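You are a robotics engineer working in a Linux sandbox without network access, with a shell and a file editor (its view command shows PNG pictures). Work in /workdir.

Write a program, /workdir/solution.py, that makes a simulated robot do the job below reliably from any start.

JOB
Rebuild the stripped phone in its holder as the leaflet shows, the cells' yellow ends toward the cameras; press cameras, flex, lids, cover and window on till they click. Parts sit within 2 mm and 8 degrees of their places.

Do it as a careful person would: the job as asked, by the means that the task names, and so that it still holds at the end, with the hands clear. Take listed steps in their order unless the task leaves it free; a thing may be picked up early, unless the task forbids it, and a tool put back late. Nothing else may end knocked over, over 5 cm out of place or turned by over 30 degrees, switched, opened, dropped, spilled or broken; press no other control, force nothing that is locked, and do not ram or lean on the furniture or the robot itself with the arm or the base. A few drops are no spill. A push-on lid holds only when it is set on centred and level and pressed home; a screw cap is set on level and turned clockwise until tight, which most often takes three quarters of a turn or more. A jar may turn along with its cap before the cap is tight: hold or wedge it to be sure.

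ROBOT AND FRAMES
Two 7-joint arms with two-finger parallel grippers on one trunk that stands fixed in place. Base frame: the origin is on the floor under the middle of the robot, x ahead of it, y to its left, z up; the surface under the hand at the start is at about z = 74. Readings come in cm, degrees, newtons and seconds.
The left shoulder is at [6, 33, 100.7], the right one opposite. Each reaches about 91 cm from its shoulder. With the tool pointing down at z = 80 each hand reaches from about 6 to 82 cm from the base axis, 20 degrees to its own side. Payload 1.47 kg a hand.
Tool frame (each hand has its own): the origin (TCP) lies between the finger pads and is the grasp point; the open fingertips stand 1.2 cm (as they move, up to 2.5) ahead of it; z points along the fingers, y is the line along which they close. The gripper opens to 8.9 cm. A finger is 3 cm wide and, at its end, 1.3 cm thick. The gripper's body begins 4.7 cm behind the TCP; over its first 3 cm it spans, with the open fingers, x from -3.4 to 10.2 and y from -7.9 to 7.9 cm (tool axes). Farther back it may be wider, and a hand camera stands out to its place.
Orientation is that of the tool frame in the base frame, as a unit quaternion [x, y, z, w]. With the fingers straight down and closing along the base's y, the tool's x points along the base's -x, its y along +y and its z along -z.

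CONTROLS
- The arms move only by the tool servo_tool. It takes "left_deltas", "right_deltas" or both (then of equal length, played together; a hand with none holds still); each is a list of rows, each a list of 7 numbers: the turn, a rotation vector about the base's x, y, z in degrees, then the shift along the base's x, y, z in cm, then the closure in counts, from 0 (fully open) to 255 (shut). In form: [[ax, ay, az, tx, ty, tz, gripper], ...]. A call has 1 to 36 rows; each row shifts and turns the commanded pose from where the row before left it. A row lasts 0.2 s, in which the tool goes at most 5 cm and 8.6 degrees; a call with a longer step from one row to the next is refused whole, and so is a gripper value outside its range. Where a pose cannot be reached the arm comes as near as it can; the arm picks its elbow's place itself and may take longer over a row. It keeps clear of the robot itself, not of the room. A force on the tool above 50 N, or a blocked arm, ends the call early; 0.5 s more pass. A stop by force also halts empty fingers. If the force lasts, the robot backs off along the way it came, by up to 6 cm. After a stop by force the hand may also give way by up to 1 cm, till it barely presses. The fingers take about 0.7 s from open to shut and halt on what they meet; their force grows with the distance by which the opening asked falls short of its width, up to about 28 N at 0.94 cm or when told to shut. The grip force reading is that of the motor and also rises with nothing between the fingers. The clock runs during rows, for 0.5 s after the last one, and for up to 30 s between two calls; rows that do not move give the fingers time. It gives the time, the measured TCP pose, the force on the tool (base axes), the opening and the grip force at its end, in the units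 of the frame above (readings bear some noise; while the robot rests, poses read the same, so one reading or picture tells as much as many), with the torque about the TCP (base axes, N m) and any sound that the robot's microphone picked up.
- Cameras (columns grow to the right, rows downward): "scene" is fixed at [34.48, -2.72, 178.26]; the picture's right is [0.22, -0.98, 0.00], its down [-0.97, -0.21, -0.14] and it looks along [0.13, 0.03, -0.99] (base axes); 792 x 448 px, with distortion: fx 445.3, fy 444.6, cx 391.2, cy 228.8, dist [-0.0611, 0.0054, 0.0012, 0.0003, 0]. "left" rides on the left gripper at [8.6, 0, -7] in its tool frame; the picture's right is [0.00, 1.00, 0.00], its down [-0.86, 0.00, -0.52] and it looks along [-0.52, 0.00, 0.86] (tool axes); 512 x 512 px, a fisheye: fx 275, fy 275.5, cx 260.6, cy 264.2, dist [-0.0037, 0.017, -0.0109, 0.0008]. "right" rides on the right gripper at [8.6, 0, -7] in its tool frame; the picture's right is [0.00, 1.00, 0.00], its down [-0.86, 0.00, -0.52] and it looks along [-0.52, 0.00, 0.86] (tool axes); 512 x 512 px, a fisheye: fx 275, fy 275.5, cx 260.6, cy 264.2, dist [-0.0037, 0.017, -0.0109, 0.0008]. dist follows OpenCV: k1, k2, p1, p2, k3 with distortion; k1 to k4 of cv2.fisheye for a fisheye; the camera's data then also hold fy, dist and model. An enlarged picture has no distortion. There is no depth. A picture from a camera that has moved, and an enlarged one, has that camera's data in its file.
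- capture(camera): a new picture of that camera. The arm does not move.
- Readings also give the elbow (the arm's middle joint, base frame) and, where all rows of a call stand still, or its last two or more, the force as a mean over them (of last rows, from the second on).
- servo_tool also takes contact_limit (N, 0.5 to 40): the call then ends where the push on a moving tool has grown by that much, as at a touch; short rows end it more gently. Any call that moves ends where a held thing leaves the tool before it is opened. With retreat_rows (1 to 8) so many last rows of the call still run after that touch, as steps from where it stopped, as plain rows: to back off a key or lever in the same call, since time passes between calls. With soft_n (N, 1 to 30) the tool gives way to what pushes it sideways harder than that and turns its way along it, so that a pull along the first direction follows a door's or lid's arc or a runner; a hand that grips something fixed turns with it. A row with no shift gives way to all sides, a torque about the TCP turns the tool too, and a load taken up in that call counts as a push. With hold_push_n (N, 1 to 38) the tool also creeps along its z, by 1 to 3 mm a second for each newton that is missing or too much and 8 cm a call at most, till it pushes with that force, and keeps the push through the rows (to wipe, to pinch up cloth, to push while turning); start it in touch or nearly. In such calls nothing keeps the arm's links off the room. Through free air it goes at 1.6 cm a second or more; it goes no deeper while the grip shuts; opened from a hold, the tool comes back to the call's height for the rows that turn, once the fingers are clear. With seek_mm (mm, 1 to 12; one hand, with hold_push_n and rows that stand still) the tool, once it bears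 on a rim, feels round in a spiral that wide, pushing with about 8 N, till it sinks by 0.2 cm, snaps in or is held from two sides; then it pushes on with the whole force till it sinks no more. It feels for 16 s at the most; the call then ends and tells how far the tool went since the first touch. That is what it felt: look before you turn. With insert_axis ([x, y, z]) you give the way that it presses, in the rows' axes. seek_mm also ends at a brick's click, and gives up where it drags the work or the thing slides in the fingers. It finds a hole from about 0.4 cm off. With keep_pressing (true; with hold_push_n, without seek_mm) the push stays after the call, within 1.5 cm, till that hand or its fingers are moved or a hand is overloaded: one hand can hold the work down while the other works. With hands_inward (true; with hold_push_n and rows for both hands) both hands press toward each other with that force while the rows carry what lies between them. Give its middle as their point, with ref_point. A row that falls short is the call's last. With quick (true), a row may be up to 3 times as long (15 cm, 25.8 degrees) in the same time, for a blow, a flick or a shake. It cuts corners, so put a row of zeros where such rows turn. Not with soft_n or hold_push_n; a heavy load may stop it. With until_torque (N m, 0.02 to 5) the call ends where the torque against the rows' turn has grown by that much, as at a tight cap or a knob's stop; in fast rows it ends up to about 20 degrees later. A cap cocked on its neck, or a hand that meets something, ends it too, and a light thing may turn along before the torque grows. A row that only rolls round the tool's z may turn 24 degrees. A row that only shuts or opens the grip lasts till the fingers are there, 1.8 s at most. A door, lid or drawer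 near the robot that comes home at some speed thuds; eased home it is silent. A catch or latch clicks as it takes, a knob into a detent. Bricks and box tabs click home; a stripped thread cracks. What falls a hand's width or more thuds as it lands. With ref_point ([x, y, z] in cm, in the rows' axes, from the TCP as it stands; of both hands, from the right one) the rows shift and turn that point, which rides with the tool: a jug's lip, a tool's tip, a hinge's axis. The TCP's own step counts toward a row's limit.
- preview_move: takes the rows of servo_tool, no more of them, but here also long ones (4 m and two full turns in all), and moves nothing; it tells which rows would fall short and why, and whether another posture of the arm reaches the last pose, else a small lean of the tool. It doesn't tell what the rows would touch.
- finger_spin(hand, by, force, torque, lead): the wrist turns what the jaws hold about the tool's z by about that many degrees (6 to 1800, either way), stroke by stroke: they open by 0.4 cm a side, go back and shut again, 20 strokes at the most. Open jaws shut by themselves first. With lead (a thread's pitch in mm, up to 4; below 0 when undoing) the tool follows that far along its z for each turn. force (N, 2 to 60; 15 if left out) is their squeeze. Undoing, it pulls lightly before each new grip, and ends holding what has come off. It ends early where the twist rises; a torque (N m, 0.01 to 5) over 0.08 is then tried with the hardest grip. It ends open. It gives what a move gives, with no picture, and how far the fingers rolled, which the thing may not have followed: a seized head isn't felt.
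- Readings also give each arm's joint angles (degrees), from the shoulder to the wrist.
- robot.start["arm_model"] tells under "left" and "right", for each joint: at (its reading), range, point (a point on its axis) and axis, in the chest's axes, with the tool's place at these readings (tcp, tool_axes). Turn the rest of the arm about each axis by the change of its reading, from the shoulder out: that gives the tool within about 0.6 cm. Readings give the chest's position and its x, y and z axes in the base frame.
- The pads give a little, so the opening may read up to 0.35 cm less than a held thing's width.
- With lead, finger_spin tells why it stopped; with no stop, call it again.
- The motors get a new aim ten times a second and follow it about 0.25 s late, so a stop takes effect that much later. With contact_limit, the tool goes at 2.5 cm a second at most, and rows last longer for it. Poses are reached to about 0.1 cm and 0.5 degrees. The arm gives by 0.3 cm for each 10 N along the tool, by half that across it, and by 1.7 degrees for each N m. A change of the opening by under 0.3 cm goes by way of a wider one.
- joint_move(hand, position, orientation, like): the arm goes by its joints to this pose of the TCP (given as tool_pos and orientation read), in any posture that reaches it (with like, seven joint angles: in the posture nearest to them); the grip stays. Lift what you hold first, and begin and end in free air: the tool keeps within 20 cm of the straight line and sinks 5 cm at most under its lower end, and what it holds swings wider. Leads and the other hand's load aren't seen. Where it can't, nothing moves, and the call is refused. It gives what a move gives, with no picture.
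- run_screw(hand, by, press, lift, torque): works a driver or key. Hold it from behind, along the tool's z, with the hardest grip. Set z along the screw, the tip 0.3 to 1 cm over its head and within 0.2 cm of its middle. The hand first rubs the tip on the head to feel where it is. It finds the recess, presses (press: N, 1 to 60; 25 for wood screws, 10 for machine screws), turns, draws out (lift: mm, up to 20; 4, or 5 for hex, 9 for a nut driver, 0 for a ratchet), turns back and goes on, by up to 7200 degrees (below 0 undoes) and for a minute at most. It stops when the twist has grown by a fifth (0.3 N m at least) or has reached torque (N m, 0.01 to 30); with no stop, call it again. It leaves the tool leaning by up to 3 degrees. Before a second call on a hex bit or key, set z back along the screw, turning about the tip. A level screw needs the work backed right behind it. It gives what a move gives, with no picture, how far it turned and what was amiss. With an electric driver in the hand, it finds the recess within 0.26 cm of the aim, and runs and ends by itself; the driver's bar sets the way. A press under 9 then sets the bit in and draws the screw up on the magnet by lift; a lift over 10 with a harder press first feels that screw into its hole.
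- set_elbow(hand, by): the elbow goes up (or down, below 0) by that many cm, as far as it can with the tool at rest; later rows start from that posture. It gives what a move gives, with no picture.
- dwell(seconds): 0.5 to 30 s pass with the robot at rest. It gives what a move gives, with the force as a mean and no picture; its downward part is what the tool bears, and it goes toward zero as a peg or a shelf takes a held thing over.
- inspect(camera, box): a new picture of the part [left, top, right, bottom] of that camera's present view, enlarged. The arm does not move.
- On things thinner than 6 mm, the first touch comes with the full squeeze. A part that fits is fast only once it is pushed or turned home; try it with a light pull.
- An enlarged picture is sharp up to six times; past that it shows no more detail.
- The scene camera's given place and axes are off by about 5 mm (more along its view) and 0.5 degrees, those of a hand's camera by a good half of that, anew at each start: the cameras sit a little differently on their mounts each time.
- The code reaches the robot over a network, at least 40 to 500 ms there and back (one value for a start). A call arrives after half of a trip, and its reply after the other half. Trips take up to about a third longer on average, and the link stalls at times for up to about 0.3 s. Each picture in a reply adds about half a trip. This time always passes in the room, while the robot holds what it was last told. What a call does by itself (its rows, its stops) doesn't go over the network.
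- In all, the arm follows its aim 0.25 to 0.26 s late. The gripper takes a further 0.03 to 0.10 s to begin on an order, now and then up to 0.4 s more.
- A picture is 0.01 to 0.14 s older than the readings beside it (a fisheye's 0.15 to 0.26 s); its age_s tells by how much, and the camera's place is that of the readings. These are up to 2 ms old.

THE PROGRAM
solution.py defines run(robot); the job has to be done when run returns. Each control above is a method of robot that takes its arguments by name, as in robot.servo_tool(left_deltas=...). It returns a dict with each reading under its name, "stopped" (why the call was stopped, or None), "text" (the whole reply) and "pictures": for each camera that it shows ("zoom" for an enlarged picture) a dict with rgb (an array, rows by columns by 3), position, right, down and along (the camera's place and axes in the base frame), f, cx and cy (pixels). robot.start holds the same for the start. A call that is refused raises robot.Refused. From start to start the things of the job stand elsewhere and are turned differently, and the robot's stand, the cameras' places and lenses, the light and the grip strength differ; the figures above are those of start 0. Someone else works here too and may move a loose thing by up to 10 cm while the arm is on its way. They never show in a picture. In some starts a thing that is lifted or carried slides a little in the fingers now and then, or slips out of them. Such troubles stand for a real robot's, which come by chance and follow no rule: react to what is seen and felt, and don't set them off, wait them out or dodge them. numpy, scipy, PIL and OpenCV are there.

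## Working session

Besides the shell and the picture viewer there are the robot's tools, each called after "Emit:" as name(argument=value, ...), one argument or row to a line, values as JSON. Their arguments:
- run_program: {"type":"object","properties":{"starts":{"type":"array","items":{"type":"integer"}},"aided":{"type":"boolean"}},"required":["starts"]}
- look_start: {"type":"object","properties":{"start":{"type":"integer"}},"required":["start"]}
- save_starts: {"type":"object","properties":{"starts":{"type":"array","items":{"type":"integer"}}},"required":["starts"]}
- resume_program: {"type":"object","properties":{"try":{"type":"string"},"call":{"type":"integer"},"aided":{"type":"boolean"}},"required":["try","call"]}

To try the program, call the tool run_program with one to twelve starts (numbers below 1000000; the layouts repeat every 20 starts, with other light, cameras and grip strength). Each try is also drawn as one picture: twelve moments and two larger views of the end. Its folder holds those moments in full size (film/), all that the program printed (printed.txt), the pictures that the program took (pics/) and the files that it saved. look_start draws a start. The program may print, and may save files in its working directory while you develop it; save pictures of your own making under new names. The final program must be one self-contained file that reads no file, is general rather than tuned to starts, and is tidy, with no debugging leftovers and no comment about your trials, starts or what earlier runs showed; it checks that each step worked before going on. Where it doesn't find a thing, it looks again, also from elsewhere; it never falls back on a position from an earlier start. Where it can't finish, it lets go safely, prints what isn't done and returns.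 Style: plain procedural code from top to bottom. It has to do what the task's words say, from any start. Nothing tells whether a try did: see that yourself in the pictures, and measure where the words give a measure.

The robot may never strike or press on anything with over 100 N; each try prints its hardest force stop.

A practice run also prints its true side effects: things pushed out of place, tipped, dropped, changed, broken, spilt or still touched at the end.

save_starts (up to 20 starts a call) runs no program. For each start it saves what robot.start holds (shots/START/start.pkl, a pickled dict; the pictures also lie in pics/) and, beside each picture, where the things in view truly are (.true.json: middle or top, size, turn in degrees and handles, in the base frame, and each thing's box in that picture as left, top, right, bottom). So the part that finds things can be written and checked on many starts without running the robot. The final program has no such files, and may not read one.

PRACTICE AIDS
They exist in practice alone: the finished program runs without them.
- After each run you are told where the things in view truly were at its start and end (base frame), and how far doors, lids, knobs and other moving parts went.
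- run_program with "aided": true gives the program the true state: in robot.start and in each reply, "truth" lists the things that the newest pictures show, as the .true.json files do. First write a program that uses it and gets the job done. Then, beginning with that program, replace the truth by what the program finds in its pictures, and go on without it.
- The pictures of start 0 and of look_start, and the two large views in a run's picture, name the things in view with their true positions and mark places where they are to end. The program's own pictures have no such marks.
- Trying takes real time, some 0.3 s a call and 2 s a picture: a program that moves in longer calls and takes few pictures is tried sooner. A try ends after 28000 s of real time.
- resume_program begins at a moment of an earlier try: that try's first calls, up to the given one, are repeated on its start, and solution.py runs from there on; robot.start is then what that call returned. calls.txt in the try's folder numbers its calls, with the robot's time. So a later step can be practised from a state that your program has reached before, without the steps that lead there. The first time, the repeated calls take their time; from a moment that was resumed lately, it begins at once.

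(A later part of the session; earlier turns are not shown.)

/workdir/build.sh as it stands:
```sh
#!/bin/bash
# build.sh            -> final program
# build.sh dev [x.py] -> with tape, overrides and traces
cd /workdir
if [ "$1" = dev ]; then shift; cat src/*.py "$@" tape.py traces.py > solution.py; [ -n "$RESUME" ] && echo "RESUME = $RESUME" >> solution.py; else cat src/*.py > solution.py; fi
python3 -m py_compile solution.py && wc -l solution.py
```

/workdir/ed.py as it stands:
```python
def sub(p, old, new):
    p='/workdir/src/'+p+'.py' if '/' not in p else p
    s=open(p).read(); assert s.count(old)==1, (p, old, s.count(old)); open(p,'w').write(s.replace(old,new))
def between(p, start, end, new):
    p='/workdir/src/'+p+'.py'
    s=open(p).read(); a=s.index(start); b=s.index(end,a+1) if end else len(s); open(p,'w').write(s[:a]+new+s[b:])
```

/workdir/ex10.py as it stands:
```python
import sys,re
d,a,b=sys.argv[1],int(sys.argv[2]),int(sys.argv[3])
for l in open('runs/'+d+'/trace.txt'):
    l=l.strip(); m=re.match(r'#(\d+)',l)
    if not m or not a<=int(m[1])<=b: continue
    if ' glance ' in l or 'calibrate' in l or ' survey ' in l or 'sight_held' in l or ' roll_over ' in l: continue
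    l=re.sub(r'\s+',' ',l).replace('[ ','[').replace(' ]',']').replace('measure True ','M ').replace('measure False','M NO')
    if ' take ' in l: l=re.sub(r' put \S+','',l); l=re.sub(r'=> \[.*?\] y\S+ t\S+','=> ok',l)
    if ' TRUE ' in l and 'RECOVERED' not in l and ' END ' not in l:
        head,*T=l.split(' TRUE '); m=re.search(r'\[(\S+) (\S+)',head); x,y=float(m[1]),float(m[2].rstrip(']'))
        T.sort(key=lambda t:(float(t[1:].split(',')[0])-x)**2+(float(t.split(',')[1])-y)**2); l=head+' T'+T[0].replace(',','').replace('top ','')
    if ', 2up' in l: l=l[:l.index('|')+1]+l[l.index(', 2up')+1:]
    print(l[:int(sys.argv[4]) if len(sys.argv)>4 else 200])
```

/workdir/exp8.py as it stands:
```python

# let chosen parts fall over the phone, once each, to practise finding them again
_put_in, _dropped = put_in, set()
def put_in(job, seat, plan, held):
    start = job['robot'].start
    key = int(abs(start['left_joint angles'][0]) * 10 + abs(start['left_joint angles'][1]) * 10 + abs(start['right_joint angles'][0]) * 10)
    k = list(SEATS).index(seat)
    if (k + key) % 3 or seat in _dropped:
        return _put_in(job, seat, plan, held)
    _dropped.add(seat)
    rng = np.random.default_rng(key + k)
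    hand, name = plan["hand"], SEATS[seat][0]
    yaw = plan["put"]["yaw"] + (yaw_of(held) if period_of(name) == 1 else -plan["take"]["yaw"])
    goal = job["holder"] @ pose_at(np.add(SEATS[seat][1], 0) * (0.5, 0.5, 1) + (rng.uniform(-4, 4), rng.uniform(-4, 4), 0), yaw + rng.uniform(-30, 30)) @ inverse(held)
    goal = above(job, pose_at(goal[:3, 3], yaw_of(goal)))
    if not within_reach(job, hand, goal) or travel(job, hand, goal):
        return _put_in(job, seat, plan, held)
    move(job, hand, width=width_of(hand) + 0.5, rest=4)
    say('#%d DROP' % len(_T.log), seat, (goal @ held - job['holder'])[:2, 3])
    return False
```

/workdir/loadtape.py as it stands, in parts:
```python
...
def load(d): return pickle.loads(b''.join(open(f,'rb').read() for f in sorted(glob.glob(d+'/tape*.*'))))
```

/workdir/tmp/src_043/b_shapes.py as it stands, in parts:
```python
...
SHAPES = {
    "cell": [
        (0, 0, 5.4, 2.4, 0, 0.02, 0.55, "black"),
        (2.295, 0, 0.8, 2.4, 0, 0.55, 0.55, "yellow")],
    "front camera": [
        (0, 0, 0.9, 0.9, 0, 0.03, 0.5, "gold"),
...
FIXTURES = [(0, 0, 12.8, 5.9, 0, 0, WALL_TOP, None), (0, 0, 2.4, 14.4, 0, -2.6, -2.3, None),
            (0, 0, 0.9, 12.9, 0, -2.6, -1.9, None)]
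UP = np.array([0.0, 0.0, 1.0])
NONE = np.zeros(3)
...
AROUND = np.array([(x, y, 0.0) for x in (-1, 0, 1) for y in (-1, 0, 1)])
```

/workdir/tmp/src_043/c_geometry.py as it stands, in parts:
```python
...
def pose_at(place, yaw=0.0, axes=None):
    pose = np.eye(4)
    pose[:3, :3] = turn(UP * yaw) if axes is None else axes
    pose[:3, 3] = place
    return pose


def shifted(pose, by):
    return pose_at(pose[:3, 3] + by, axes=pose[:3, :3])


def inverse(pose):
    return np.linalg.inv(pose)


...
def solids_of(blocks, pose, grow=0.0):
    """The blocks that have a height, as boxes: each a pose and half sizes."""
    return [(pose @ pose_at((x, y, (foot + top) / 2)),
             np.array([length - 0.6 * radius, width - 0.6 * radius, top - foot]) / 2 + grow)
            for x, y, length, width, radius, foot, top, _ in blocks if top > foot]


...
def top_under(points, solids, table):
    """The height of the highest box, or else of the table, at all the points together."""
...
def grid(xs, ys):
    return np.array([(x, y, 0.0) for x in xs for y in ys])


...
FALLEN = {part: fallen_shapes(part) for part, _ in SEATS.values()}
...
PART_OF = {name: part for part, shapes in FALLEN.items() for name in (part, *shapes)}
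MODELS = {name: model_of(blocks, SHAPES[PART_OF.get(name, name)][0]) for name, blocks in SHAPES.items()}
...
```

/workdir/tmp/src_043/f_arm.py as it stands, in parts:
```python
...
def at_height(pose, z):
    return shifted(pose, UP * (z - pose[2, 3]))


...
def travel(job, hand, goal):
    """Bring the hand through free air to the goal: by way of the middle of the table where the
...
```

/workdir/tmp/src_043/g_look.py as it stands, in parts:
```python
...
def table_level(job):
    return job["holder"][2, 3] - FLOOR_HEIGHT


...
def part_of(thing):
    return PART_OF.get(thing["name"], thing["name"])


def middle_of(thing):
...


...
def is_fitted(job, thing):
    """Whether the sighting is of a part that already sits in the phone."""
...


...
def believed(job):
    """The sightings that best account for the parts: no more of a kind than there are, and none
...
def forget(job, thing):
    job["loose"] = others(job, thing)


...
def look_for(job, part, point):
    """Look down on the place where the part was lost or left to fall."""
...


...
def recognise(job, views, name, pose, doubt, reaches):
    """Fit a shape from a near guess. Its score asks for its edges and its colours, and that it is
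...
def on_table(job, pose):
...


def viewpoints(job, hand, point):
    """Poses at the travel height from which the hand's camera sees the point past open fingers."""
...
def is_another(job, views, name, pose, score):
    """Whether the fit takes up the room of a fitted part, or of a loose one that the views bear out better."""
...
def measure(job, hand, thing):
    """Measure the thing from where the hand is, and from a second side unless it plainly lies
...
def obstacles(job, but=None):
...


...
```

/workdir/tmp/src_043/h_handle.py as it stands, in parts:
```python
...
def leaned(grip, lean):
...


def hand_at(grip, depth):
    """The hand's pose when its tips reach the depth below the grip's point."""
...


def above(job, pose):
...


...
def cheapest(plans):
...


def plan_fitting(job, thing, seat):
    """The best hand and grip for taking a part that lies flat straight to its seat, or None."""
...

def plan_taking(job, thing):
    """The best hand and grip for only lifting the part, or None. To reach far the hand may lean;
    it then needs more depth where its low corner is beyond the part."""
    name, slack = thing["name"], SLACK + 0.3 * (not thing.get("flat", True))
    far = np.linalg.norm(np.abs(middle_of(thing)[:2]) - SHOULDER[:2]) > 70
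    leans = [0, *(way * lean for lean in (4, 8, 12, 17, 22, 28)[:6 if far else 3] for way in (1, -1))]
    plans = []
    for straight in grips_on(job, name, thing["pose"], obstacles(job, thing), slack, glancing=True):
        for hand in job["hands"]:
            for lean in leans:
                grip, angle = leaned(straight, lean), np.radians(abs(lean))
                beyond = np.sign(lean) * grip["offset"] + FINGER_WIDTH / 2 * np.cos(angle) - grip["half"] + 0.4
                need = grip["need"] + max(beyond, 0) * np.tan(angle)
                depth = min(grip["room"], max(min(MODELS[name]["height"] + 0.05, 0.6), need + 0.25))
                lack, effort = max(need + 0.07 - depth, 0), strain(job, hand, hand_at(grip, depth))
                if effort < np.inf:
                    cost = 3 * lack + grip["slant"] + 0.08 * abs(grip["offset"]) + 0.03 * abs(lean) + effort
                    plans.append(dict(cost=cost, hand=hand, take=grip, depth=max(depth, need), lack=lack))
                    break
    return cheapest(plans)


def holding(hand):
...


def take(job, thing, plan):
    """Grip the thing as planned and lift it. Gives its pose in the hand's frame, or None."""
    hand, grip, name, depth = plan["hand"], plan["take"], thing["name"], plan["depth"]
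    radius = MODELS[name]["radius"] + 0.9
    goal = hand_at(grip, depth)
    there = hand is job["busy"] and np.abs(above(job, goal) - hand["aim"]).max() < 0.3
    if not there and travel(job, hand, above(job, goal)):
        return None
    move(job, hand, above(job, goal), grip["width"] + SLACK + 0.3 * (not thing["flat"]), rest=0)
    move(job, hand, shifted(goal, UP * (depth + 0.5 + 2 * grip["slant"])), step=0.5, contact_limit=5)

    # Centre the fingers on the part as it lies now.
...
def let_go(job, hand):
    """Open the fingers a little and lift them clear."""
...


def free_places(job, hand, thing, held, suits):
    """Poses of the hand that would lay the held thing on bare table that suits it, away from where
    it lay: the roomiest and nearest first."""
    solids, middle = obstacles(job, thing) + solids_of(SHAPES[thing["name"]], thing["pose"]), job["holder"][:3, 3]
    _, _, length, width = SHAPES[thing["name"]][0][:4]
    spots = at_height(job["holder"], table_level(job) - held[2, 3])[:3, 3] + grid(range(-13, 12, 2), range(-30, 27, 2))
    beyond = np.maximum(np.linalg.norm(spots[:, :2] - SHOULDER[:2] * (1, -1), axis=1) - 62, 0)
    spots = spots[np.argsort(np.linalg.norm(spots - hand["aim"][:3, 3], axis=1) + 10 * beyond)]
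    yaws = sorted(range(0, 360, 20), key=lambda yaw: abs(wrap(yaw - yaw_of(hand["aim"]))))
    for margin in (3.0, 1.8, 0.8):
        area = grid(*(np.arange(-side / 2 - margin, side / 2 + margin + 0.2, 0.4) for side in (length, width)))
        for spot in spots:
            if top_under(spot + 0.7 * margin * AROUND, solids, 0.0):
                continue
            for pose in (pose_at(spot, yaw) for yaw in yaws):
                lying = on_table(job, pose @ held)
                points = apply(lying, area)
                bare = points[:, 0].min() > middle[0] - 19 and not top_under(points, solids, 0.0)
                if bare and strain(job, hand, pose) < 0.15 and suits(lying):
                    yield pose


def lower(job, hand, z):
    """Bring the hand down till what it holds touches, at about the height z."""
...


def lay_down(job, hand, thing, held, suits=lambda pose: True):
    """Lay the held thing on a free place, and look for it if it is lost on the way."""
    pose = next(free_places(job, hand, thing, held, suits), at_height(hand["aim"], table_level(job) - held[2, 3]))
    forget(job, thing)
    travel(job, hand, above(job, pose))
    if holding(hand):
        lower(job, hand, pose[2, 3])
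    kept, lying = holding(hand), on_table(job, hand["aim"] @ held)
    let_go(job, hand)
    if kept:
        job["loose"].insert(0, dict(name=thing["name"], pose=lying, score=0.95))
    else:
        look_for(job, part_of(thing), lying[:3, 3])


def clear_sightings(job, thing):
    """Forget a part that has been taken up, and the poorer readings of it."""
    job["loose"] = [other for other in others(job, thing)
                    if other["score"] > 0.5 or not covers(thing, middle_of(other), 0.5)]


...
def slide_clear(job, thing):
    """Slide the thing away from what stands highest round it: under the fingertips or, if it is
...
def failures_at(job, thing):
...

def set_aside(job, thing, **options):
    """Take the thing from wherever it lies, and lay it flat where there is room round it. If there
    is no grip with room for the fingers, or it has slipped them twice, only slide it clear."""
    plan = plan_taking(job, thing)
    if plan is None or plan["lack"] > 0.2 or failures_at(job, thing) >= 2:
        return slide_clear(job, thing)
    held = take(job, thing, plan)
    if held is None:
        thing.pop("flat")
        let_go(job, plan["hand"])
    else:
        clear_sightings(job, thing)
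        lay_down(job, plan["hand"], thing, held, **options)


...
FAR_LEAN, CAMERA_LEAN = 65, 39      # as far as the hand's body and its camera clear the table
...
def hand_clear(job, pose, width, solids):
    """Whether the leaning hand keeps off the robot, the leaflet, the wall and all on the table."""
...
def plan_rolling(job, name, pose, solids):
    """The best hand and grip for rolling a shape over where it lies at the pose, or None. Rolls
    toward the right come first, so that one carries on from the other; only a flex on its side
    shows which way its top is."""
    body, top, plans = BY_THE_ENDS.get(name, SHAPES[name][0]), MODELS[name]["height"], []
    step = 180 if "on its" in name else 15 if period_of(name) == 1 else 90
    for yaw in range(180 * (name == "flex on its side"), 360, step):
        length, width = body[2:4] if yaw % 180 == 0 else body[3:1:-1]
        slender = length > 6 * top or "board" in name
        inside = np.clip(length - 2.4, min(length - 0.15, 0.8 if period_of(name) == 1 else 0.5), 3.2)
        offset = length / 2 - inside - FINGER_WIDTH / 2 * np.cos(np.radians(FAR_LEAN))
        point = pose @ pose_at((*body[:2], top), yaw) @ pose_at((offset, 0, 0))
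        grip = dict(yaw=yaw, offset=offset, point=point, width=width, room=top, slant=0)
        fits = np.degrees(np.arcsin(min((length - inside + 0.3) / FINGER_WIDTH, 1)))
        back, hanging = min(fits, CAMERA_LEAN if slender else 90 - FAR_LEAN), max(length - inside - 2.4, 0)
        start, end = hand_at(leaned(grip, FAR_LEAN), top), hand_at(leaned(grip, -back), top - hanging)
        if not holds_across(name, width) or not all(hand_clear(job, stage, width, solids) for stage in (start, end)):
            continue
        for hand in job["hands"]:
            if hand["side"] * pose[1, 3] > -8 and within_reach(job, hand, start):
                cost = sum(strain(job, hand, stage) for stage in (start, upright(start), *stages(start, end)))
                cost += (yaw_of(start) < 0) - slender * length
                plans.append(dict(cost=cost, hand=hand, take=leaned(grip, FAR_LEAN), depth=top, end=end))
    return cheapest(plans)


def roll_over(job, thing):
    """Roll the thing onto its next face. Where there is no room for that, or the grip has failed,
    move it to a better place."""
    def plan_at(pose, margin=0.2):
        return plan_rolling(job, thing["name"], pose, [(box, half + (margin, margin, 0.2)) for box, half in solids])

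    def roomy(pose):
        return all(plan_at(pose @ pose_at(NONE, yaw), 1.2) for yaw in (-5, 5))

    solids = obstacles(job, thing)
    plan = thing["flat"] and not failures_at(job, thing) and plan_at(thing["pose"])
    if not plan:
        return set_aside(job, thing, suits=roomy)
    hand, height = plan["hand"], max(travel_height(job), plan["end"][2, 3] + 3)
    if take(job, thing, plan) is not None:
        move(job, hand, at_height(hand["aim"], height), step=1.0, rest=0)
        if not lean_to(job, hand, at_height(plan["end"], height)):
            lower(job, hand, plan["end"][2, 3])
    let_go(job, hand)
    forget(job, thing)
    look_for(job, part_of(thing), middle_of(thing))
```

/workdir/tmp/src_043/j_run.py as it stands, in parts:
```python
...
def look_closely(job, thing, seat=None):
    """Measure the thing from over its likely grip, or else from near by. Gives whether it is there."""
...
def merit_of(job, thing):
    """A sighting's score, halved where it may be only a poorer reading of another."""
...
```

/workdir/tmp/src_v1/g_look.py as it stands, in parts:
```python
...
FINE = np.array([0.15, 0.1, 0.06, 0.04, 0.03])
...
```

```bash
cd /workdir && cat t61.py; cat va.py; cat src/f_arm.py
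```

```text
from va import *
job,_=views_at('037_start64',[])
job['busy']=job['hands'][0]
for H in ((38.5,0),(38.5,-15),(53.5,0),(53.5,-15),(46,-7)):
  job['holder']=pose_at((*H,76.6))
  hs=solids_of(SHAPES["holder"] + FIXTURES, job["holder"])
  hs2=[(b,h+(1.2,1.2,.2)) for b,h in hs]
  print(H)
  for x in range(11,-14,-6):
    row=''
    for y in range(26,-31,-2):
      if abs(y)<15: row+=' '; continue
      n=[yaw for yaw in (80,100) if all(plan_rolling(job,'cover upside down',pose_at((H[0]+x,H[1]+y,74),yaw+d),hs2) for d in (-5,5))]
      row+=str(len(n)) if n else '.'
    print('%3d'%x,row)
# views_at(dir, [n...]) -> job (after prepare) and views of those inspect calls, using the current src
import sys,pickle,glob,os,time,numpy as np,cv2,loadtape
exec(''.join(open(f).read() for f in sorted(glob.glob('/workdir/src/*.py'))))
np.set_printoptions(precision=2,suppress=True,linewidth=200)
def views_at(d,ns):
    D=loadtape.load('runs/'+d); log=D['log']; f='tmp/job_%s.pkl'%d
    if not os.path.exists(f):
        G={}; exec(compile(open('runs/'+d+'/solution.py').read(),'s','exec'),G)
        def stop(job): G['JOB']=job; raise G['EndOfTape']('x')
        G['spread_out']=stop; G['main'](None,'runs/'+d,None)
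        pickle.dump(dict(G['JOB'],robot=None),open(f,'wb'))
    job=pickle.load(open(f,'rb')); V=[]
    for n in ns:
        while log[n-1]['name']!='inspect': n-=1
        e=log[n-1]; hand=[h for h in job['hands'] if h['name']==e['kw']['camera']][0]
        hand['reading']=[x['r'] for x in log[:n-1] if x['name']!='inspect' and 't' in x['r']][-1]
        class R:
            def inspect(s,**k): return dict(pictures={k:dict(p,rgb=cv2.imdecode(p['rgb'],1)) for k,p in e['r']['pictures'].items()})
        job['robot']=R(); V.append(dict(picture_of(job,hand,(0,0,1,1)),truth=e['r'].get('truth')))
    return job,V
def draw(items,size=420):
    ims=[]
    for v,shapes in items:
        im=v['rgb'].clip(0,255).astype('u1')[...,::-1].copy()
        for (name,p),c in zip(shapes,((0,255,0),(0,0,255),(255,0,0))):
            m=MODELS[name]
            for x,y in project(v,apply(p,visible_edges(v,m['edges'],p,m['blocks'],())[:,0]))[0]: cv2.circle(im,(int(x),int(y)),1,c,-1)
        ims.append(cv2.resize(im[::-1,::-1],(size,size),interpolation=cv2.INTER_AREA))
    k=min(4,len(ims))
    while len(ims)%k: ims.append(ims[0]*0)
    cv2.imwrite('tmp/m.png',np.vstack([np.hstack(ims[i:i+k]) for i in range(0,len(ims),k)]))
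# ---------------------------------------------------------------------------------------------
# The arms
# ---------------------------------------------------------------------------------------------
# A hand's pose is its tool's, turned so that z points up and the camera sits at -x. The fingers
# close along y.

FLIP = np.diag([-1.0, 1.0, -1.0, 1.0])
CAMERA = FLIP @ pose_at((8.6, 0, -7), axes=turn((0, -31.16, 0)) @ turn((0, 0, 90)))
SHOULDER = np.array([6.0, 33.0, 100.7])
UPPER_ARM, FOREARM, WRIST_OUT, WRIST_UP = 29.77, 35.12, 7.6, 24.7
ELBOW_OFFSETS = (10.16, 22.91)      # the second and fourth joints' zeros against straight links
OPENING, FINGER_WIDTH, FINGER_THICKNESS = 8.89, 3.0, 1.3


def tip_drop(width):
    """How far the fingertips stand below the hand's origin: they swing on links."""
    return np.sqrt(5.5 ** 2 - (width / 2 - 0.9) ** 2) - 3.0


def finger_solids(pose, width):
    """Boxes round the fingers, as far as they hide things from the hand's camera."""
    blocks = [(0, side * (width / 2 + thick / 2 + 0.03), 3.1, thick, 0, foot - tip_drop(width), 3.0, None)
              for side in (-1, 1) for thick, foot in ((0.9, 0.05), (1.4, 1.5), (3.0, 3.5))]
    return solids_of(blocks, pose)


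def tool_pose(reply, name):
    axes = Rotation.from_quat(reply[name + "_orientation"]).as_matrix()
    return pose_at(reply[name + "_tool_pos"], axes=axes) @ FLIP


def new_hand(start, name):
    return dict(name=name, side=1 if name == "left" else -1, aim=tool_pose(start, name), asked=OPENING,
                reading=start, lens=start["pictures"][name], mount=CAMERA, gain=np.ones(3, np.float32))


def angle_about(axis, start, end):
    return np.degrees(np.arctan2(axis @ np.cross(start, end), start @ end))


def posture(hand, pose):
    """The joint angles that bring the hand to the pose with the elbow straight up from the line
    between shoulder and wrist. None where the pose is out of reach."""
    side, back = hand["side"], pose[:3, 2]
    forearm = flange = apply(pose, UP * WRIST_UP) - SHOULDER * (1, side, 1)
    for _ in range(1 if back[2] > 0.999 else 4):
        offset = unit(forearm - back * (forearm @ back))
        x, y, z = flange - WRIST_OUT * offset
        heading, out, span = np.arctan2(y, x), np.hypot(x, y), np.linalg.norm((x, y, z))
        if out < 14 or span > UPPER_ARM + FOREARM - 0.8:
            return None
        lift = np.arctan2(out, z) - np.arccos((UPPER_ARM ** 2 + span ** 2 - FOREARM ** 2) / (2 * UPPER_ARM * span))
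        bend = np.pi - np.arccos((UPPER_ARM ** 2 + FOREARM ** 2 - span ** 2) / (2 * UPPER_ARM * FOREARM))
        second, fourth = np.degrees(lift) - ELBOW_OFFSETS[0], np.degrees(bend) + ELBOW_OFFSETS[1]
        pitch = np.radians(second + fourth)
        forearm = np.array([np.sin(pitch) * np.cos(heading), np.sin(pitch) * np.sin(heading), np.cos(pitch)])
    fifth = angle_about(forearm, np.array([-np.sin(heading), np.cos(heading), 0]), np.cross(back, offset))
    sixth = np.degrees(np.arccos(-back @ forearm))
    seventh = angle_about(back, -offset, pose[:3, 0])
    return np.array([-side * np.degrees(heading), second, 0, fourth, -side * fifth, sixth, side * seventh])


def elbow_clear(job, hand, joints):
    """Whether the elbow keeps off the wall on the right at all of these joint angles."""
    first, second = np.radians(np.transpose(joints)[:2])
    y = hand["side"] * (SHOULDER[1] - UPPER_ARM * np.sin(second + np.radians(ELBOW_OFFSETS[0])) * np.sin(first))
    return np.min(y) > job["holder"][1, 3] - 35.3


def within_reach(job, hand, pose):
    """Whether the arm gets there without a wrung wrist, and without the elbow, the hand or the
    camera standing out toward the wall on the right or the leaflet behind the work."""
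    joints = posture(hand, pose)
    if joints is None or abs(joints[6]) > 160 + tilt_of(pose) / 6 or not elbow_clear(job, hand, joints):
        return False
    if tilt_of(pose) > 15 and joints[3] > 168:
        return False
    camera, place = apply(pose, CAMERA[:3, 3]) - job["holder"][:3, 3], (pose - job["holder"])[:3, 3]
    return camera[0] < max(21, place[0] + 3 + tilt_of(pose) / 15) and min(camera[1], place[1] - 3) > -40


def touched(reply):
    return "row's line" in str(reply["stopped"])


def width_of(hand):
    return hand["reading"][hand["name"] + "_width"]


def arrived(job, hand, reply, goal):
    """Count the clicks, less the pops that undo them, and note where the hand is now aimed: after
    a touch, on the line it followed."""
    heard = str(reply.get("heard"))
    job["clicks"] += heard.count("snap") + heard.count("click") - heard.count("pop")
    read = tool_pose(reply, hand["name"])
    if touched(reply):
        way = unit((goal - hand["aim"])[:3, 3])
        goal = shifted(goal, way * (way @ (read - goal)[:3, 3]))
    elif reply["stopped"]:
        goal = read
    hand.update(reading=reply, aim=goal)
    return reply


def move(job, hand, goal=None, width=None, step=3.0, rest=1, wait=0, **options):
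    """Go straight to the goal and ask the fingers for the width; wait and rest are the rows that
    stand still before and after."""
    goal = hand["aim"] if goal is None else goal
    before = 255 * (1 - hand["asked"] / OPENING)
    hand["asked"] = hand["asked"] if width is None else float(np.clip(width, 0, OPENING))
    closure = 255 * (1 - hand["asked"] / OPENING)
    change = np.r_[turn_of(goal @ inverse(hand["aim"])), goal[:3, 3] - hand["aim"][:3, 3]]
    count = np.ceil(max(np.linalg.norm(change[:3]) / 6, np.linalg.norm(change[3:]) / step))
    count = int(np.clip(count, 1, 36 - rest - wait))
    still = [0.0] * 6
    rows = [[*still, before]] * wait + [[*(change / count).tolist(), closure]] * count + [[*still, closure]] * rest
    reply = job["robot"].servo_tool(**{hand["name"] + "_deltas": rows}, **options)
    return arrived(job, hand, reply, goal)


def swing(job, hand, goal):
    """Go to the goal by the joints. Gives why the hand did not get there, if it did not."""
    try:
        reply = job["robot"].joint_move(
            hand=hand["name"], position=goal[:3, 3].tolist(), like=posture(hand, goal).tolist(),
            orientation=Rotation.from_matrix((goal @ FLIP)[:3, :3]).as_quat().tolist())
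    except job["robot"].Refused as refusal:
        return str(refusal)
    return arrived(job, hand, reply, goal)["stopped"]


def at_height(pose, z):
    return shifted(pose, UP * (z - pose[2, 3]))


def travel_height(job):
    """The height of the hand at which what it holds clears the phone."""
    return job["holder"][2, 3] + 5.0


def upright(pose):
    return pose_at(pose[:3, 3], yaw_of(pose))


def leaning(pose, lean):
    """The pose leaning about the line along which the fingers close; above zero, away from the camera."""
    return pose @ pose_at(NONE, axes=turn((0, lean, 0)))


def stages(start, end):
    """Poses on the straight way to the end, some 20 degrees apart."""
    vector = turn_of(end @ inverse(start))
    shares = np.linspace(0, 1, 2 + int(np.linalg.norm(vector) / 24))[1:]
    return [pose_at((start + share * (end - start))[:3, 3], axes=turn(share * vector) @ start[:3, :3])
            for share in shares]


def lean_to(job, hand, goal):
    """Change the hand's lean stage by stage, so that the elbow stays in its place. Gives why it
    stopped, if it did."""
    for pose in stages(hand["aim"], goal):
        stopped = posture(hand, pose) is not None and swing(job, hand, pose)
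        if stopped:
            return stopped


def rise(job, hand, width=None):
    """Lift the hand to the travel height, and there stand it up if it leans far."""
    stopped = None
    if hand["aim"][2, 3] < travel_height(job) - 1.0 or width is not None:
        goal = at_height(hand["aim"], max(travel_height(job), hand["aim"][2, 3]))
        stopped = move(job, hand, goal, width, rest=0)["stopped"]
    return lean_to(job, hand, upright(hand["aim"])) if tilt_of(hand["aim"]) > 30 else stopped


def park(job, hand):
    """Lift the hand and put it aside, out of the other's way."""
    if job["busy"] is hand:
        job["busy"] = None
        rise(job, hand)
        swing(job, hand, inner_pose(job, hand, shifted(hand["aim"], UP * 3)))
    swing(job, hand, pose_at((32, 58, 104), 180) if hand["side"] > 0 else pose_at((45, -34, 104), -90))


def inner_pose(job, hand, pose):
    """The nearest pose in the open middle of the table, with the arm half stretched and the wrist
    turned about the same."""
    middle, shoulder = job["holder"][:2, 3], SHOULDER[:2] * (1, hand["side"])
    out = np.clip(pose[:2, 3], middle + (-50, -26), middle + (10, 28)) - shoulder
    place = shoulder + unit(out) * np.clip(np.linalg.norm(out), 40, 64)
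    inner = pose_at(np.r_[place, pose[2, 3]], yaw_of(pose))
    there, here = posture(hand, inner), posture(hand, pose)
    roll = here[6] if here is not None and abs(here[6]) > 110 else there[6]
    return inner @ pose_at(NONE, hand["side"] * wrap(roll - there[6]))


def travel(job, hand, goal):
    """Bring the hand through free air to the goal: by way of the middle of the table where the
    wrist has far to turn or the elbow would swing out. Gives why it stopped, if it did."""
    if tilt_of(goal) > 30:
        return travel(job, hand, upright(goal)) or lean_to(job, hand, goal)
    if job["busy"] not in (None, hand):
        park(job, job["busy"])
    job["busy"] = hand
    stopped = rise(job, hand)
    if stopped:
        return stopped
    legs, here, there = [goal], posture(hand, hand["aim"]), posture(hand, goal)
    if here is None or abs(here[6] - there[6]) > 45 or not elbow_clear(job, hand, np.linspace(here, there, 9)):
        legs = [inner_pose(job, hand, hand["aim"]), inner_pose(job, hand, goal), goal]
    for leg in legs:
        near = np.linalg.norm(leg[:3, 3] - goal[:3, 3]) < 1 or np.linalg.norm(leg[:3, 3] - hand["aim"][:3, 3]) < 1
        if leg is goal or not near:
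            stopped = swing(job, hand, leg)
            if stopped:
                return stopped


def picture_of(job, hand, box):
    """An enlarged view from the hand's camera."""
    picture = job["robot"].inspect(camera=hand["name"], box=[int(v) for v in box])["pictures"]["zoom"]
    axes = Rotation.from_matrix(np.transpose([picture[k] for k in ("right", "down", "along")])).as_matrix()
    told, read = pose_at(picture["position"], axes=axes) @ inverse(CAMERA), tool_pose(hand["reading"], hand["name"])
    pose = pose_at((told + read)[:3, 3] / 2, axes=turn(turn_of(told @ inverse(read)) / 2) @ read[:3, :3])
    return dict(rgb=picture["rgb"] * hand["gain"], pose=pose @ hand["mount"], f=picture["f"], hand=pose,
                centre=np.array([picture["cx"], picture["cy"]]), fingers=finger_solids(pose, width_of(hand)))


def look_at(job, hand, middle, radius):
    """An enlarged view of what lies within the radius of a point."""
    lens, size = hand["lens"], hand["lens"]["rgb"].shape[0]
    x, y, z = apply(inverse(hand["aim"] @ hand["mount"]), middle)
    off = np.hypot(x, y) + 1e-6
    pixel = np.array([lens["cx"], lens["cy"]]) + lens["f"] * np.arctan2(off, z) * np.array([x, y]) / off
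    half = int(np.clip(lens["f"] * np.arctan2(radius, np.hypot(off, z)), 42, 150))
    corner = np.clip(pixel - half, 0, size - 2 * half).astype(int)
    return picture_of(job, hand, (*corner, *(corner + 2 * half)))
```

```bash
cd /workdir && export OMP_NUM_THREADS=1 && cat > dumpjob.py <<'E'
# dumpjob.py run func n out : replay the run's own solution and pickle the arguments of the n-th call of func
import sys,pickle,copy
d,func,n,out=sys.argv[1],sys.argv[2],int(sys.argv[3]),sys.argv[4]
G={}; exec(compile(open('runs/'+d+'/solution.py').read(),'s','exec'),G)
f=G[func]; c=[0]
def g(job,*a,**k):
    c[0]+=1
    if c[0]==n:
        pickle.dump((dict(job,robot=None),a),open(out,'wb')); raise G['EndOfTape']('x')
    return f(job,*a,**k)
G[func]=g; G['main'](None,'runs/'+d,None); print(G['_OUT'][-2:])
E
time python3 dumpjob.py 044_start73 roll_over 4 tmp/j73.pkl
```

```text
["END x ['install', 'g']", 'cpu 116 calls 232 t 538']
real	1m59.147s
user	1m58.305s
sys	0m0.732s
```

```bash
cd /workdir && export OMP_NUM_THREADS=1 && cat > t71.py <<'E'
from va import *
job,(thing,)=pickle.load(open('tmp/j73.pkl','rb'))
print(thing['name'],thing['pose'][:3,3],[ (t['name'],middle_of(t)[:2].round(0).tolist()) for t in believed(job)])
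solids=obstacles(job,thing); H=job['holder'][:3,3]
hs=solids_of(SHAPES["holder"] + FIXTURES, job["holder"])+[s for t in believed(job) if t['name']=='rest' for s in solids_of(SHAPES['rest'],t['pose'])]
for label,S,margin,ds in (('all 1.2',solids,1.2,(-5,5)),('all .5',solids,0.5,(-3,3)),('holder 1.2',hs,1.2,(-5,5))):
  S2=[(b,h+(margin,margin,.2)) for b,h in S]
  print(label); t0=time.time()
  for x in range(15,-16,-4):
    row=''
    for y in range(30,-33,-2):
      p=np.array([H[0]+x,H[1]+y,74.01])
      if top_under(p+1.5*AROUND,S,0.0): row+='#'; continue
      n=[yaw for yaw in range(0,180,20) if all(plan_rolling(job,thing['name'],pose_at(p,yaw+d),S2) for d in ds)]
      row+=str(len(n)) if n else '.'
    print('%3d'%x,row)
  print(time.time()-t0)
E
python3 t71.py
```

```text
cell on its side [ 43.23 -15.17  74.01] [('cover', [50.0, -29.0]), ('speaker lid', [33.0, 13.0]), ('cell on its side', [43.0, -15.0]), ('usb board', [39.0, 17.0]), ('copper lid', [60.0, 2.0]), ('earpiece', [52.0, 5.0]), ('wide camera', [39.0, 26.0]), ('flex', [50.0, 12.0]), ('window', [45.0, 17.0]), ('loudspeaker', [39.0, 7.0]), ('zoom camera', [43.0, 3.0]), ('main board', [36.0, -18.0]), ('rest', [53.0, -5.0]), ('motor', [48.0, 5.0]), ('front camera', [44.0, 22.0])]
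all 1.2
 15 .....##..###########.....######.
 11 .....####.##########...########.
  7 .#.###....#.#######.....####....
  3 ....##..#.#########.............
 -1 #..###..############.###........
 -5 .....###....#######..###.....1..
 -9 ............#######.............
-13 ................................
3.2262167930603027
all .5
 15 .....##..###########.....######.
 11 .....####.##########...########.
  7 .#.###....#.#######.....####....
  3 ....##..#.#########.............
 -1 #..###..############.###........
 -5 .....###....#######..###1...11..
 -9 ............#######.............
-13 ................................
3.5691134929656982
holder 1.2
 15 ...........#########............
 11 .....1.....#########.....22221..
  7 .....2......#######......22221..
  3 .....2......#######......2222...
 -1 .....2.....#########.....2222...
 -5 .....1......#######......12221..
 -9 ............#######.............
-13 ................................
4.560890197753906
```

```bash
cd /workdir && cat > e1.py <<'E'
from ed import *
H='src/h_handle.py'; G='src/g_look.py'; J='src/j_run.py'
# hands for plan_taking
sub(H,'''def plan_taking(job, thing):
    """The best hand and grip for only lifting the part, or None. To reach far the hand may lean;
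    it then needs more depth where its low corner is beyond the part."""''','''def plan_taking(job, thing, favoured=None):
    """The best hand and grip for only lifting the part, or None. To reach far the hand may lean;
    it then needs more depth where its low corner is beyond the part."""''')
sub(H,'''                    cost = 3 * lack + grip["slant"] + 0.08 * abs(grip["offset"]) + 0.03 * abs(lean) + effort
''','''                    cost = 3 * lack + grip["slant"] + 0.08 * abs(grip["offset"]) + 0.03 * abs(lean) + effort
                    cost -= 0.3 * (hand is favoured)
''')
sub(H,'''def free_places(job, hand, thing, held, suits):''','''def table_spots(job):
    """Points on the part of the table where things may be laid."""
    return on_table(job, job["holder"])[:3, 3] + grid(range(-13, 12, 2), range(-30, 27, 2))


def free_places(job, hand, thing, held, suits):''')
sub(H,'''    spots = at_height(job["holder"], table_level(job) - held[2, 3])[:3, 3] + grid(range(-13, 12, 2), range(-30, 27, 2))
''','''    spots = table_spots(job) - UP * held[2, 3]
''')
between(H,'def lay_down(','def clear_sightings','''def anywhere(pose):
    return True


def lay_down(job, hand, thing, held, suits=anywhere):
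    """Lay the held thing on a free place, one that suits it if there is any. Gives its new sighting;
    if it is lost on the way, looks for it and gives None."""
    places = chain(free_places(job, hand, thing, held, suits), free_places(job, hand, thing, held, anywhere))
    pose = next(places, at_height(hand["aim"], table_level(job) - held[2, 3]))
    forget(job, thing)
    travel(job, hand, above(job, pose))
    if holding(hand):
        lower(job, hand, pose[2, 3])
    kept, lying = holding(hand), on_table(job, hand["aim"] @ held)
    let_go(job, hand)
    if not kept:
        return look_for(job, part_of(thing), lying[:3, 3])
    job["loose"].insert(0, dict(name=thing["name"], pose=lying, score=0.95))
    return job["loose"][0]


''')
between(H,'def set_aside(','\n\n# ------','''def set_aside(job, thing, suits=anywhere, favoured=None):
    """Take the thing from wherever it lies, and lay it flat where there is room round it. If there
    is no grip with room for the fingers, or it has slipped them twice, only slide it clear. Gives
    its new sighting if it was laid down."""
    plan, thing["handled"] = plan_taking(job, thing, favoured), True
    if plan is None or plan["lack"] > 0.2 or failures_at(job, thing) >= 2:
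        return slide_clear(job, thing)
    held = take(job, thing, plan)
    if held is None:
        thing.pop("flat")
        return let_go(job, plan["hand"])
    clear_sightings(job, thing)
    return lay_down(job, plan["hand"], thing, held, suits)
''')
sub(H,'''                plans.append(dict(cost=cost, hand=hand, take=leaned(grip, FAR_LEAN), depth=top, end=end))
    return cheapest(plans)
''','''                plans.append(dict(cost=cost, hand=hand, take=leaned(grip, FAR_LEAN), depth=top, start=start, end=end))
    return cheapest(plans)


def widened(solids, margin):
    return [(box, half + (margin, margin, 0.2)) for box, half in solids]


def make_room(job, thing):
    """Of the places on the right where the thing could be rolled on a bare table, clear the one at
    which the fewest parts are in the way."""
    def in_the_way(plan, other):
        solids = widened(solids_of(SHAPES[other["name"]], other["pose"]), 3.5)
        return not all(hand_clear(job, plan[stage], plan["take"]["width"], solids) for stage in ("start", "end"))

    parts = [other for other in believed(job) if other is not thing and other["name"] != "rest"]
    fixed = widened(obstacles(dict(job, loose=[other for other in believed(job) if other["name"] == "rest"])), 2.5)
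    poses = [pose_at(spot, yaw) for spot in table_spots(job) for yaw in range(0, 180, 20) if spot[1] < -18]
    plans = [plan for pose in poses if (plan := plan_rolling(job, thing["name"], pose, fixed))]
    plan = cheapest(dict(plan, cost=plan["cost"] + sum(in_the_way(plan, other) for other in parts)) for plan in plans)
    for other in parts:
        if plan and in_the_way(plan, other) and look_closely(job, other):
            set_aside(job, other, lambda pose: not in_the_way(plan, dict(other, pose=pose)))
''')
sub(H,'''    move it to a better place."""
    def plan_at(pose, margin=0.2):
        return plan_rolling(job, thing["name"], pose, [(box, half + (margin, margin, 0.2)) for box, half in solids])
''','''    move it to a better place, and if there is none, make one."""
    def plan_at(pose, margin=0.2):
        return plan_rolling(job, thing["name"], pose, widened(solids, margin))
''')
sub(H,'''        return set_aside(job, thing, suits=roomy)
''','''        laid = set_aside(job, thing, roomy, favoured=job["hands"][0])
        if laid and not plan_at(laid["pose"]):
            make_room(job, laid)
        return
''')
sub(H,'''    hand, grip, name, depth = plan["hand"], plan["take"], thing["name"], plan["depth"]
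    radius''','''    hand, grip, name, depth = plan["hand"], plan["take"], thing["name"], plan["depth"]
    radius''')
E
cat ed.py; cat src/a_head.py
```

```text
def sub(p, old, new):
    p='/workdir/src/'+p+'.py' if '/' not in p else p
    s=open(p).read(); assert s.count(old)==1, (p, old, s.count(old)); open(p,'w').write(s.replace(old,new))
def between(p, start, end, new):
    p='/workdir/src/'+p+'.py'
    s=open(p).read(); a=s.index(start); b=s.index(end,a+1) if end else len(s); open(p,'w').write(s[:a]+new+s[b:])
"""Rebuild the stripped phone in its holder.

The hand cameras find the holder and the parts by matching shape models to the pictures. Each part
is gripped by its upper edge, lined up with its seat in pictures that show both, set down, pressed
where the job asks for it, and looked at again before the next one is fetched.

Lengths are in cm and angles in degrees. A pose is a 4 x 4 matrix. The phone's own frame has its
origin in the middle of its floor, x toward the cameras and z up.
"""
from functools import cache
from itertools import product

import cv2
import numpy as np
from scipy import ndimage, sparse
from scipy.spatial.transform import Rotation
```

```bash
cd /workdir && python3 - <<'E'
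s=open('e1.py').read()
s=s.replace("H='src/h_handle.py'; G='src/g_look.py'; J='src/j_run.py'","H='h_handle'; G='g_look'; J='j_run'")
s=s.replace('''plan, thing["handled"] = plan_taking(job, thing, favoured), True''','''plan = plan_taking(job, thing, favoured)''')
s=s.replace('''    poses = [pose_at(spot, yaw) for spot in table_spots(job) for yaw in range(0, 180, 20) if spot[1] < -18]
''','''    spots = [spot for spot in table_spots(job) if spot[1] < job["holder"][1, 3] - 8]
    poses = [pose_at(spot, yaw) for spot in spots for yaw in range(0, 180, 20)]
''')
s+='''
sub('a_head','from itertools import product','from itertools import chain, product')
sub(H,"""    spare, bearing = grip["room"] - depth, {}
""","""    spare, bearing, thing["touched"] = grip["room"] - depth, {}, True
""")
sub(H,"""    thing.update(pose=shifted(thing["pose"], 1.2 * way), score=0.49)""","""    thing.update(pose=shifted(thing["pose"], 1.2 * way), score=0.49, touched=True)""")
sub(G,"""flat on the table. Gives whether it is there; if not, it is forgotten.\\"\\"\\"""","""flat on the table. Gives whether it is there.\\"\\"\\"""")
sub(G,"""    if not names:
        forget(job, thing)
        return False""","""    if not names:
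        return False""")
sub(G,"""#   loose           the things seen so far, each a dict of name, pose, score and, once measured, flat
""","""#   loose           the things seen so far, each a dict of name, pose and score; of flat, once it is
#                   measured; and of touched, once the fingers have been at it
""")
between(G,'def is_another(','def measure(',\'\'\'def is_another(job, views, name, pose, score):
    """Whether the fit takes up the room of a fitted part, or of a loose one that the views bear out
    better. A poor fit is not trusted to lie on top of a small part."""
    thing = dict(name=name, pose=pose)
    for other in believed(job):
        top = top_under(middle_of(thing)[None], solids_of(SHAPES[other["name"]], other["pose"]), 0.0)
        level = 0.0 if score < 0.62 and MODELS[other["name"]]["radius"] < 2 else pose[2, 3] + 0.2
        if part_of(other) not in (PART_OF[name], "rest") and top > level:
            if recognise(job, views, other["name"], other["pose"], (1, 1, 0.3, 3, 3, 20), (0.3, *FINE[:3]))[1] > score:
                return True
    return is_fitted(job, thing)


\'\'\')
between(J,'def look_closely(','def merit_of(',\'\'\'def look_closely(job, thing, seat=None):
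    """Measure the thing from over its likely grip, or else from near by. Gives whether it is there.
    If not, it is forgotten; and if the fingers have been at it, they may have tipped it over."""
    plan = (seat and thing["name"] in FALLEN and plan_fitting(job, thing, seat)) or plan_taking(job, thing)
    choices = [(hand, pose) for hand in job["hands"] for pose in viewpoints(job, hand, middle_of(thing))]
    if plan:
        choices.insert(0, (plan["hand"], above(job, hand_at(plan["take"], 0.4))))
    hand = next((hand for hand, pose in choices if not travel(job, hand, pose)), None)
    if hand and measure(job, hand, thing):
        return True
    forget(job, thing)
    if thing.get("touched"):
        look_for(job, part_of(thing), middle_of(thing))
    return False


\'\'\')
'''
open('e1.py','w').write(s)
E
PYTHONPATH=. python3 e1.py && ./build.sh && python3 lint.py 120; diff -r src tmp/src_043 | grep -c '^[<>]'; python3 - <<'E'
import sys; sys.path.insert(0,'/workdir')
from va import *
print({k:round(m['radius'],2) for k,m in MODELS.items() if k in FALLEN})
E
```

```text
2161 solution.py
unused top {'run'}
anywhere unused {'pose'}
lines 2162 over 120: 0 over 130: 0
106
{'cell': np.float64(2.95), 'front camera': np.float64(0.64), 'earpiece': np.float64(0.89), 'usb board': np.float64(1.34), 'main board': np.float64(2.06), 'zoom camera': np.float64(0.85), 'wide camera': np.float64(1.06), 'motor': np.float64(0.78), 'loudspeaker': np.float64(1.18), 'flex': np.float64(3.73), 'speaker lid': np.float64(1.39), 'copper lid': np.float64(1.39), 'cover': np.float64(7.05), 'window': np.float64(2.15)}
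```

```bash
cd /workdir && export OMP_NUM_THREADS=1 && cat > t72.py <<'E'
import va
from va import *
job,(thing,)=pickle.load(open('tmp/j73.pkl','rb'))
def lc(job,other): print('blocker',other['name'],middle_of(other)); other['flat']=True; return True
def sa(job,other,suits):
    plan=plan_taking(job,other); hand=plan['hand']; goal=hand_at(plan['take'],plan['depth']); hand['aim']=goal
    held=inverse(goal)@other['pose']; p=next(free_places(job,hand,other,held,suits),None)
    print(' ->',hand['name'],None if p is None else (p@held)[:3,3])
    if p is not None: other['pose']=on_table(job,p@held)
va.look_closely=lc; va.set_aside=sa
for name in ('cell on its side','cell upside down','main board upside down','speaker lid upside down','flex upside down'):
  job,(thing,)=pickle.load(open('tmp/j73.pkl','rb')); thing['name']=name
  for ob in job['loose'][:]:
      if part_of(ob)==PART_OF[name] and ob is not thing: forget(job,ob)
  job['filled']=[] if 'cell' not in name else job['filled']
  print('==',name)
  def check():
    solids=obstacles(job,thing)
    roomy=lambda pose: all(plan_rolling(job,thing['name'],pose@pose_at(NONE,y),widened(solids,1.2)) for y in (-5,5))
    plan=plan_taking(job,thing,job['hands'][0]); hand=plan['hand']; goal=hand_at(plan['take'],plan['depth']); hand['aim']=goal
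    held=inverse(goal)@thing['pose']; t0=time.time(); p=next(free_places(job,hand,thing,held,roomy),None)
    print('place',hand['name'],None if p is None else (p@held)[:3,3],round(time.time()-t0,1))
  check(); t0=time.time(); make_room(job,thing); print(round(time.time()-t0,1)); check()
E
python3 t72.py
```

```text
== cell on its side
place right [ 33.54 -33.    74.01] 4.7
blocker cover [ 49.82 -28.67  74.48]
 -> right [ 31.54 -35.    74.01]
7.5
place right [ 45.54 -25.    74.01] 1.3
== cell upside down
place right [ 39.54 -25.    74.01] 12.2
blocker cover [ 49.82 -28.67  74.48]
 -> right [ 39.54 -33.    74.01]
6.7
place right [ 47.54 -25.    74.01] 0.8
== main board upside down
place right [ 39.54 -27.    74.01] 2.0
5.0
place right [ 39.54 -27.    74.01] 2.1
== speaker lid upside down
place right [ 37.54 -27.    74.01] 1.3
blocker cover [ 49.82 -28.67  74.48]
 -> right [ 31.54 -35.    74.01]
11.3
place right [ 43.54 -25.    74.01] 1.3
== flex upside down
place right None 44.4
blocker cover [ 49.82 -28.67  74.48]
 -> right [ 31.54 -33.    74.01]
9.6
place right [ 47.54 -25.    74.01] 2.4
```

```bash
cd /workdir && python3 ex10.py 044_start71 640 850 170; ./build.sh dev exp8.py
```

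```text
#644 take speaker lid right take 90 off 0.43 w 2.2 room 0.40/0.11 depth 0.40 gap 0.29 lean 0 slant 0 => ok w 2.22 depth 0.39
#667 sight_seated speaker lid [0.01 -0.41 0.08] y0.3 t15.2 0.93
#675 press [-5.04 -2.26] 3 drag [-0.01 0.41 -0.] clicks 0
#680 sight_seated speaker lid [0.05 0.49 0.19] y0.8 t2.0 0.30
#680 settle SETTLED speaker lid False
#682 look_for speaker lid [33.44 -6.88 76.85]: speaker lid 0.78 [33.1 -12.] z0.1; speaker lid on its side 0.23 [33.6 -7.9] z-0.1; speaker lid on its end 0.20 [38.2 -3.7] 
#685 changed_patches [(1141, [-5.1, -1.6], [2.0, 2.2])]
#691 M NO speaker lid [33.51 -6.6 77.09] y87.6 t0.0 raised | 2up 0.31 z3.5 t39, 2down 0.33 z3.3 t7, 2end 0.38 z2.2 t39, 2side 0.42 z3.4 t33 T[33.0 -12.0 74.2] 74.40 y-2 t
#696 M speaker lid [32.92 -11.99 73.97] y-2.6 t0.0 flat | 2up 0.97 z0.3 t1, 2down 0.61 z0.3 t0, 2end 0.41 z0.4 t5, 2side 0.52 z-0.3 t15 T[33.0 -12.0 74.2] 74.40 y-2 t0
#706 take speaker lid right take 270 off 0.43 w 2.2 room 0.40/0.11 depth 0.40 gap 0.29 lean 0 slant 0 => ok w 2.26 depth 0.42
#731 sight_seated speaker lid [-0.03 -0.13 0.08] y-0.4 t4.2 0.61
#738 press [-5.08 -1.98] 3 drag [0.03 0.13 -0.] clicks 0
#743 sight_seated speaker lid [0. 0.19 0.14] y-0.8 t1.1 0.59
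#749 press [-5.05 -1.65] 3 drag [-0. -0.19 -0.] clicks 0
#754 sight_seated speaker lid [0.05 0.48 0.19] y0.0 t1.0 0.34
#754 settle SETTLED speaker lid False
#756 look_for speaker lid [33.44 -6.88 76.85]: speaker lid 0.79 [32.8 -12.2] z0.2; speaker lid on its side 0.23 [33.6 -7.9] z-0.1; speaker lid on its end 0.20 [38.2 -3.7]
#759 changed_patches [(216, [-5.2, -2.0], [1.3, 1.3])]
#765 M NO speaker lid [33.44 -6.85 77.09] y180.0 t0.0 raised | 2up 0.32 z3.4 t4, 2down 0.38 z3.3 t29, 2end 0.20 z1.1 t21, 2side 0.23 z2.2 t34 T[32.6 -12.0 74.2] 74.40 y-1
#770 M speaker lid [32.65 -12.14 73.97] y163.0 t0.0 flat | 2up 0.85 z0.1 t1, 2down 0.58 z0.3 t0, 2end 0.43 z0.0 t4, 2side 0.55 z0.0 t14 T[32.6 -12.0 74.2] 74.40 y-17 t0
#780 take speaker lid right take 90 off 0.43 w 2.2 room 0.40/0.11 depth 0.40 gap 0.29 lean 0 slant 0 => ok w 2.26 depth 0.42
#799 sight_seated speaker lid [-0. -0. 0.13] y-0.3 t0.6 0.94
#804 servo_tool heard: snap | stopped in row 18: TOUCH
#805 press [-5.05 -1.85] 12 drag None clicks 1
#805 settle SETTLED speaker lid True
#812 M copper lid [38.51 -17.17 73.97] y89.9 t0.0 flat | up 0.94 z0.2 t1 T[38.3 -17.1 74.2] 74.40 y90 t0
#820 take copper lid right take 90 off 0.00 w 1.7 room 0.45/-0.07 depth 0.45 gap 0.52 lean 0 slant 0 => ok w 1.78 depth 0.42
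#849 sight_seated copper lid [-0.04 -0. 0.15] y-0.3 t1.5 0.85
2278 solution.py
```

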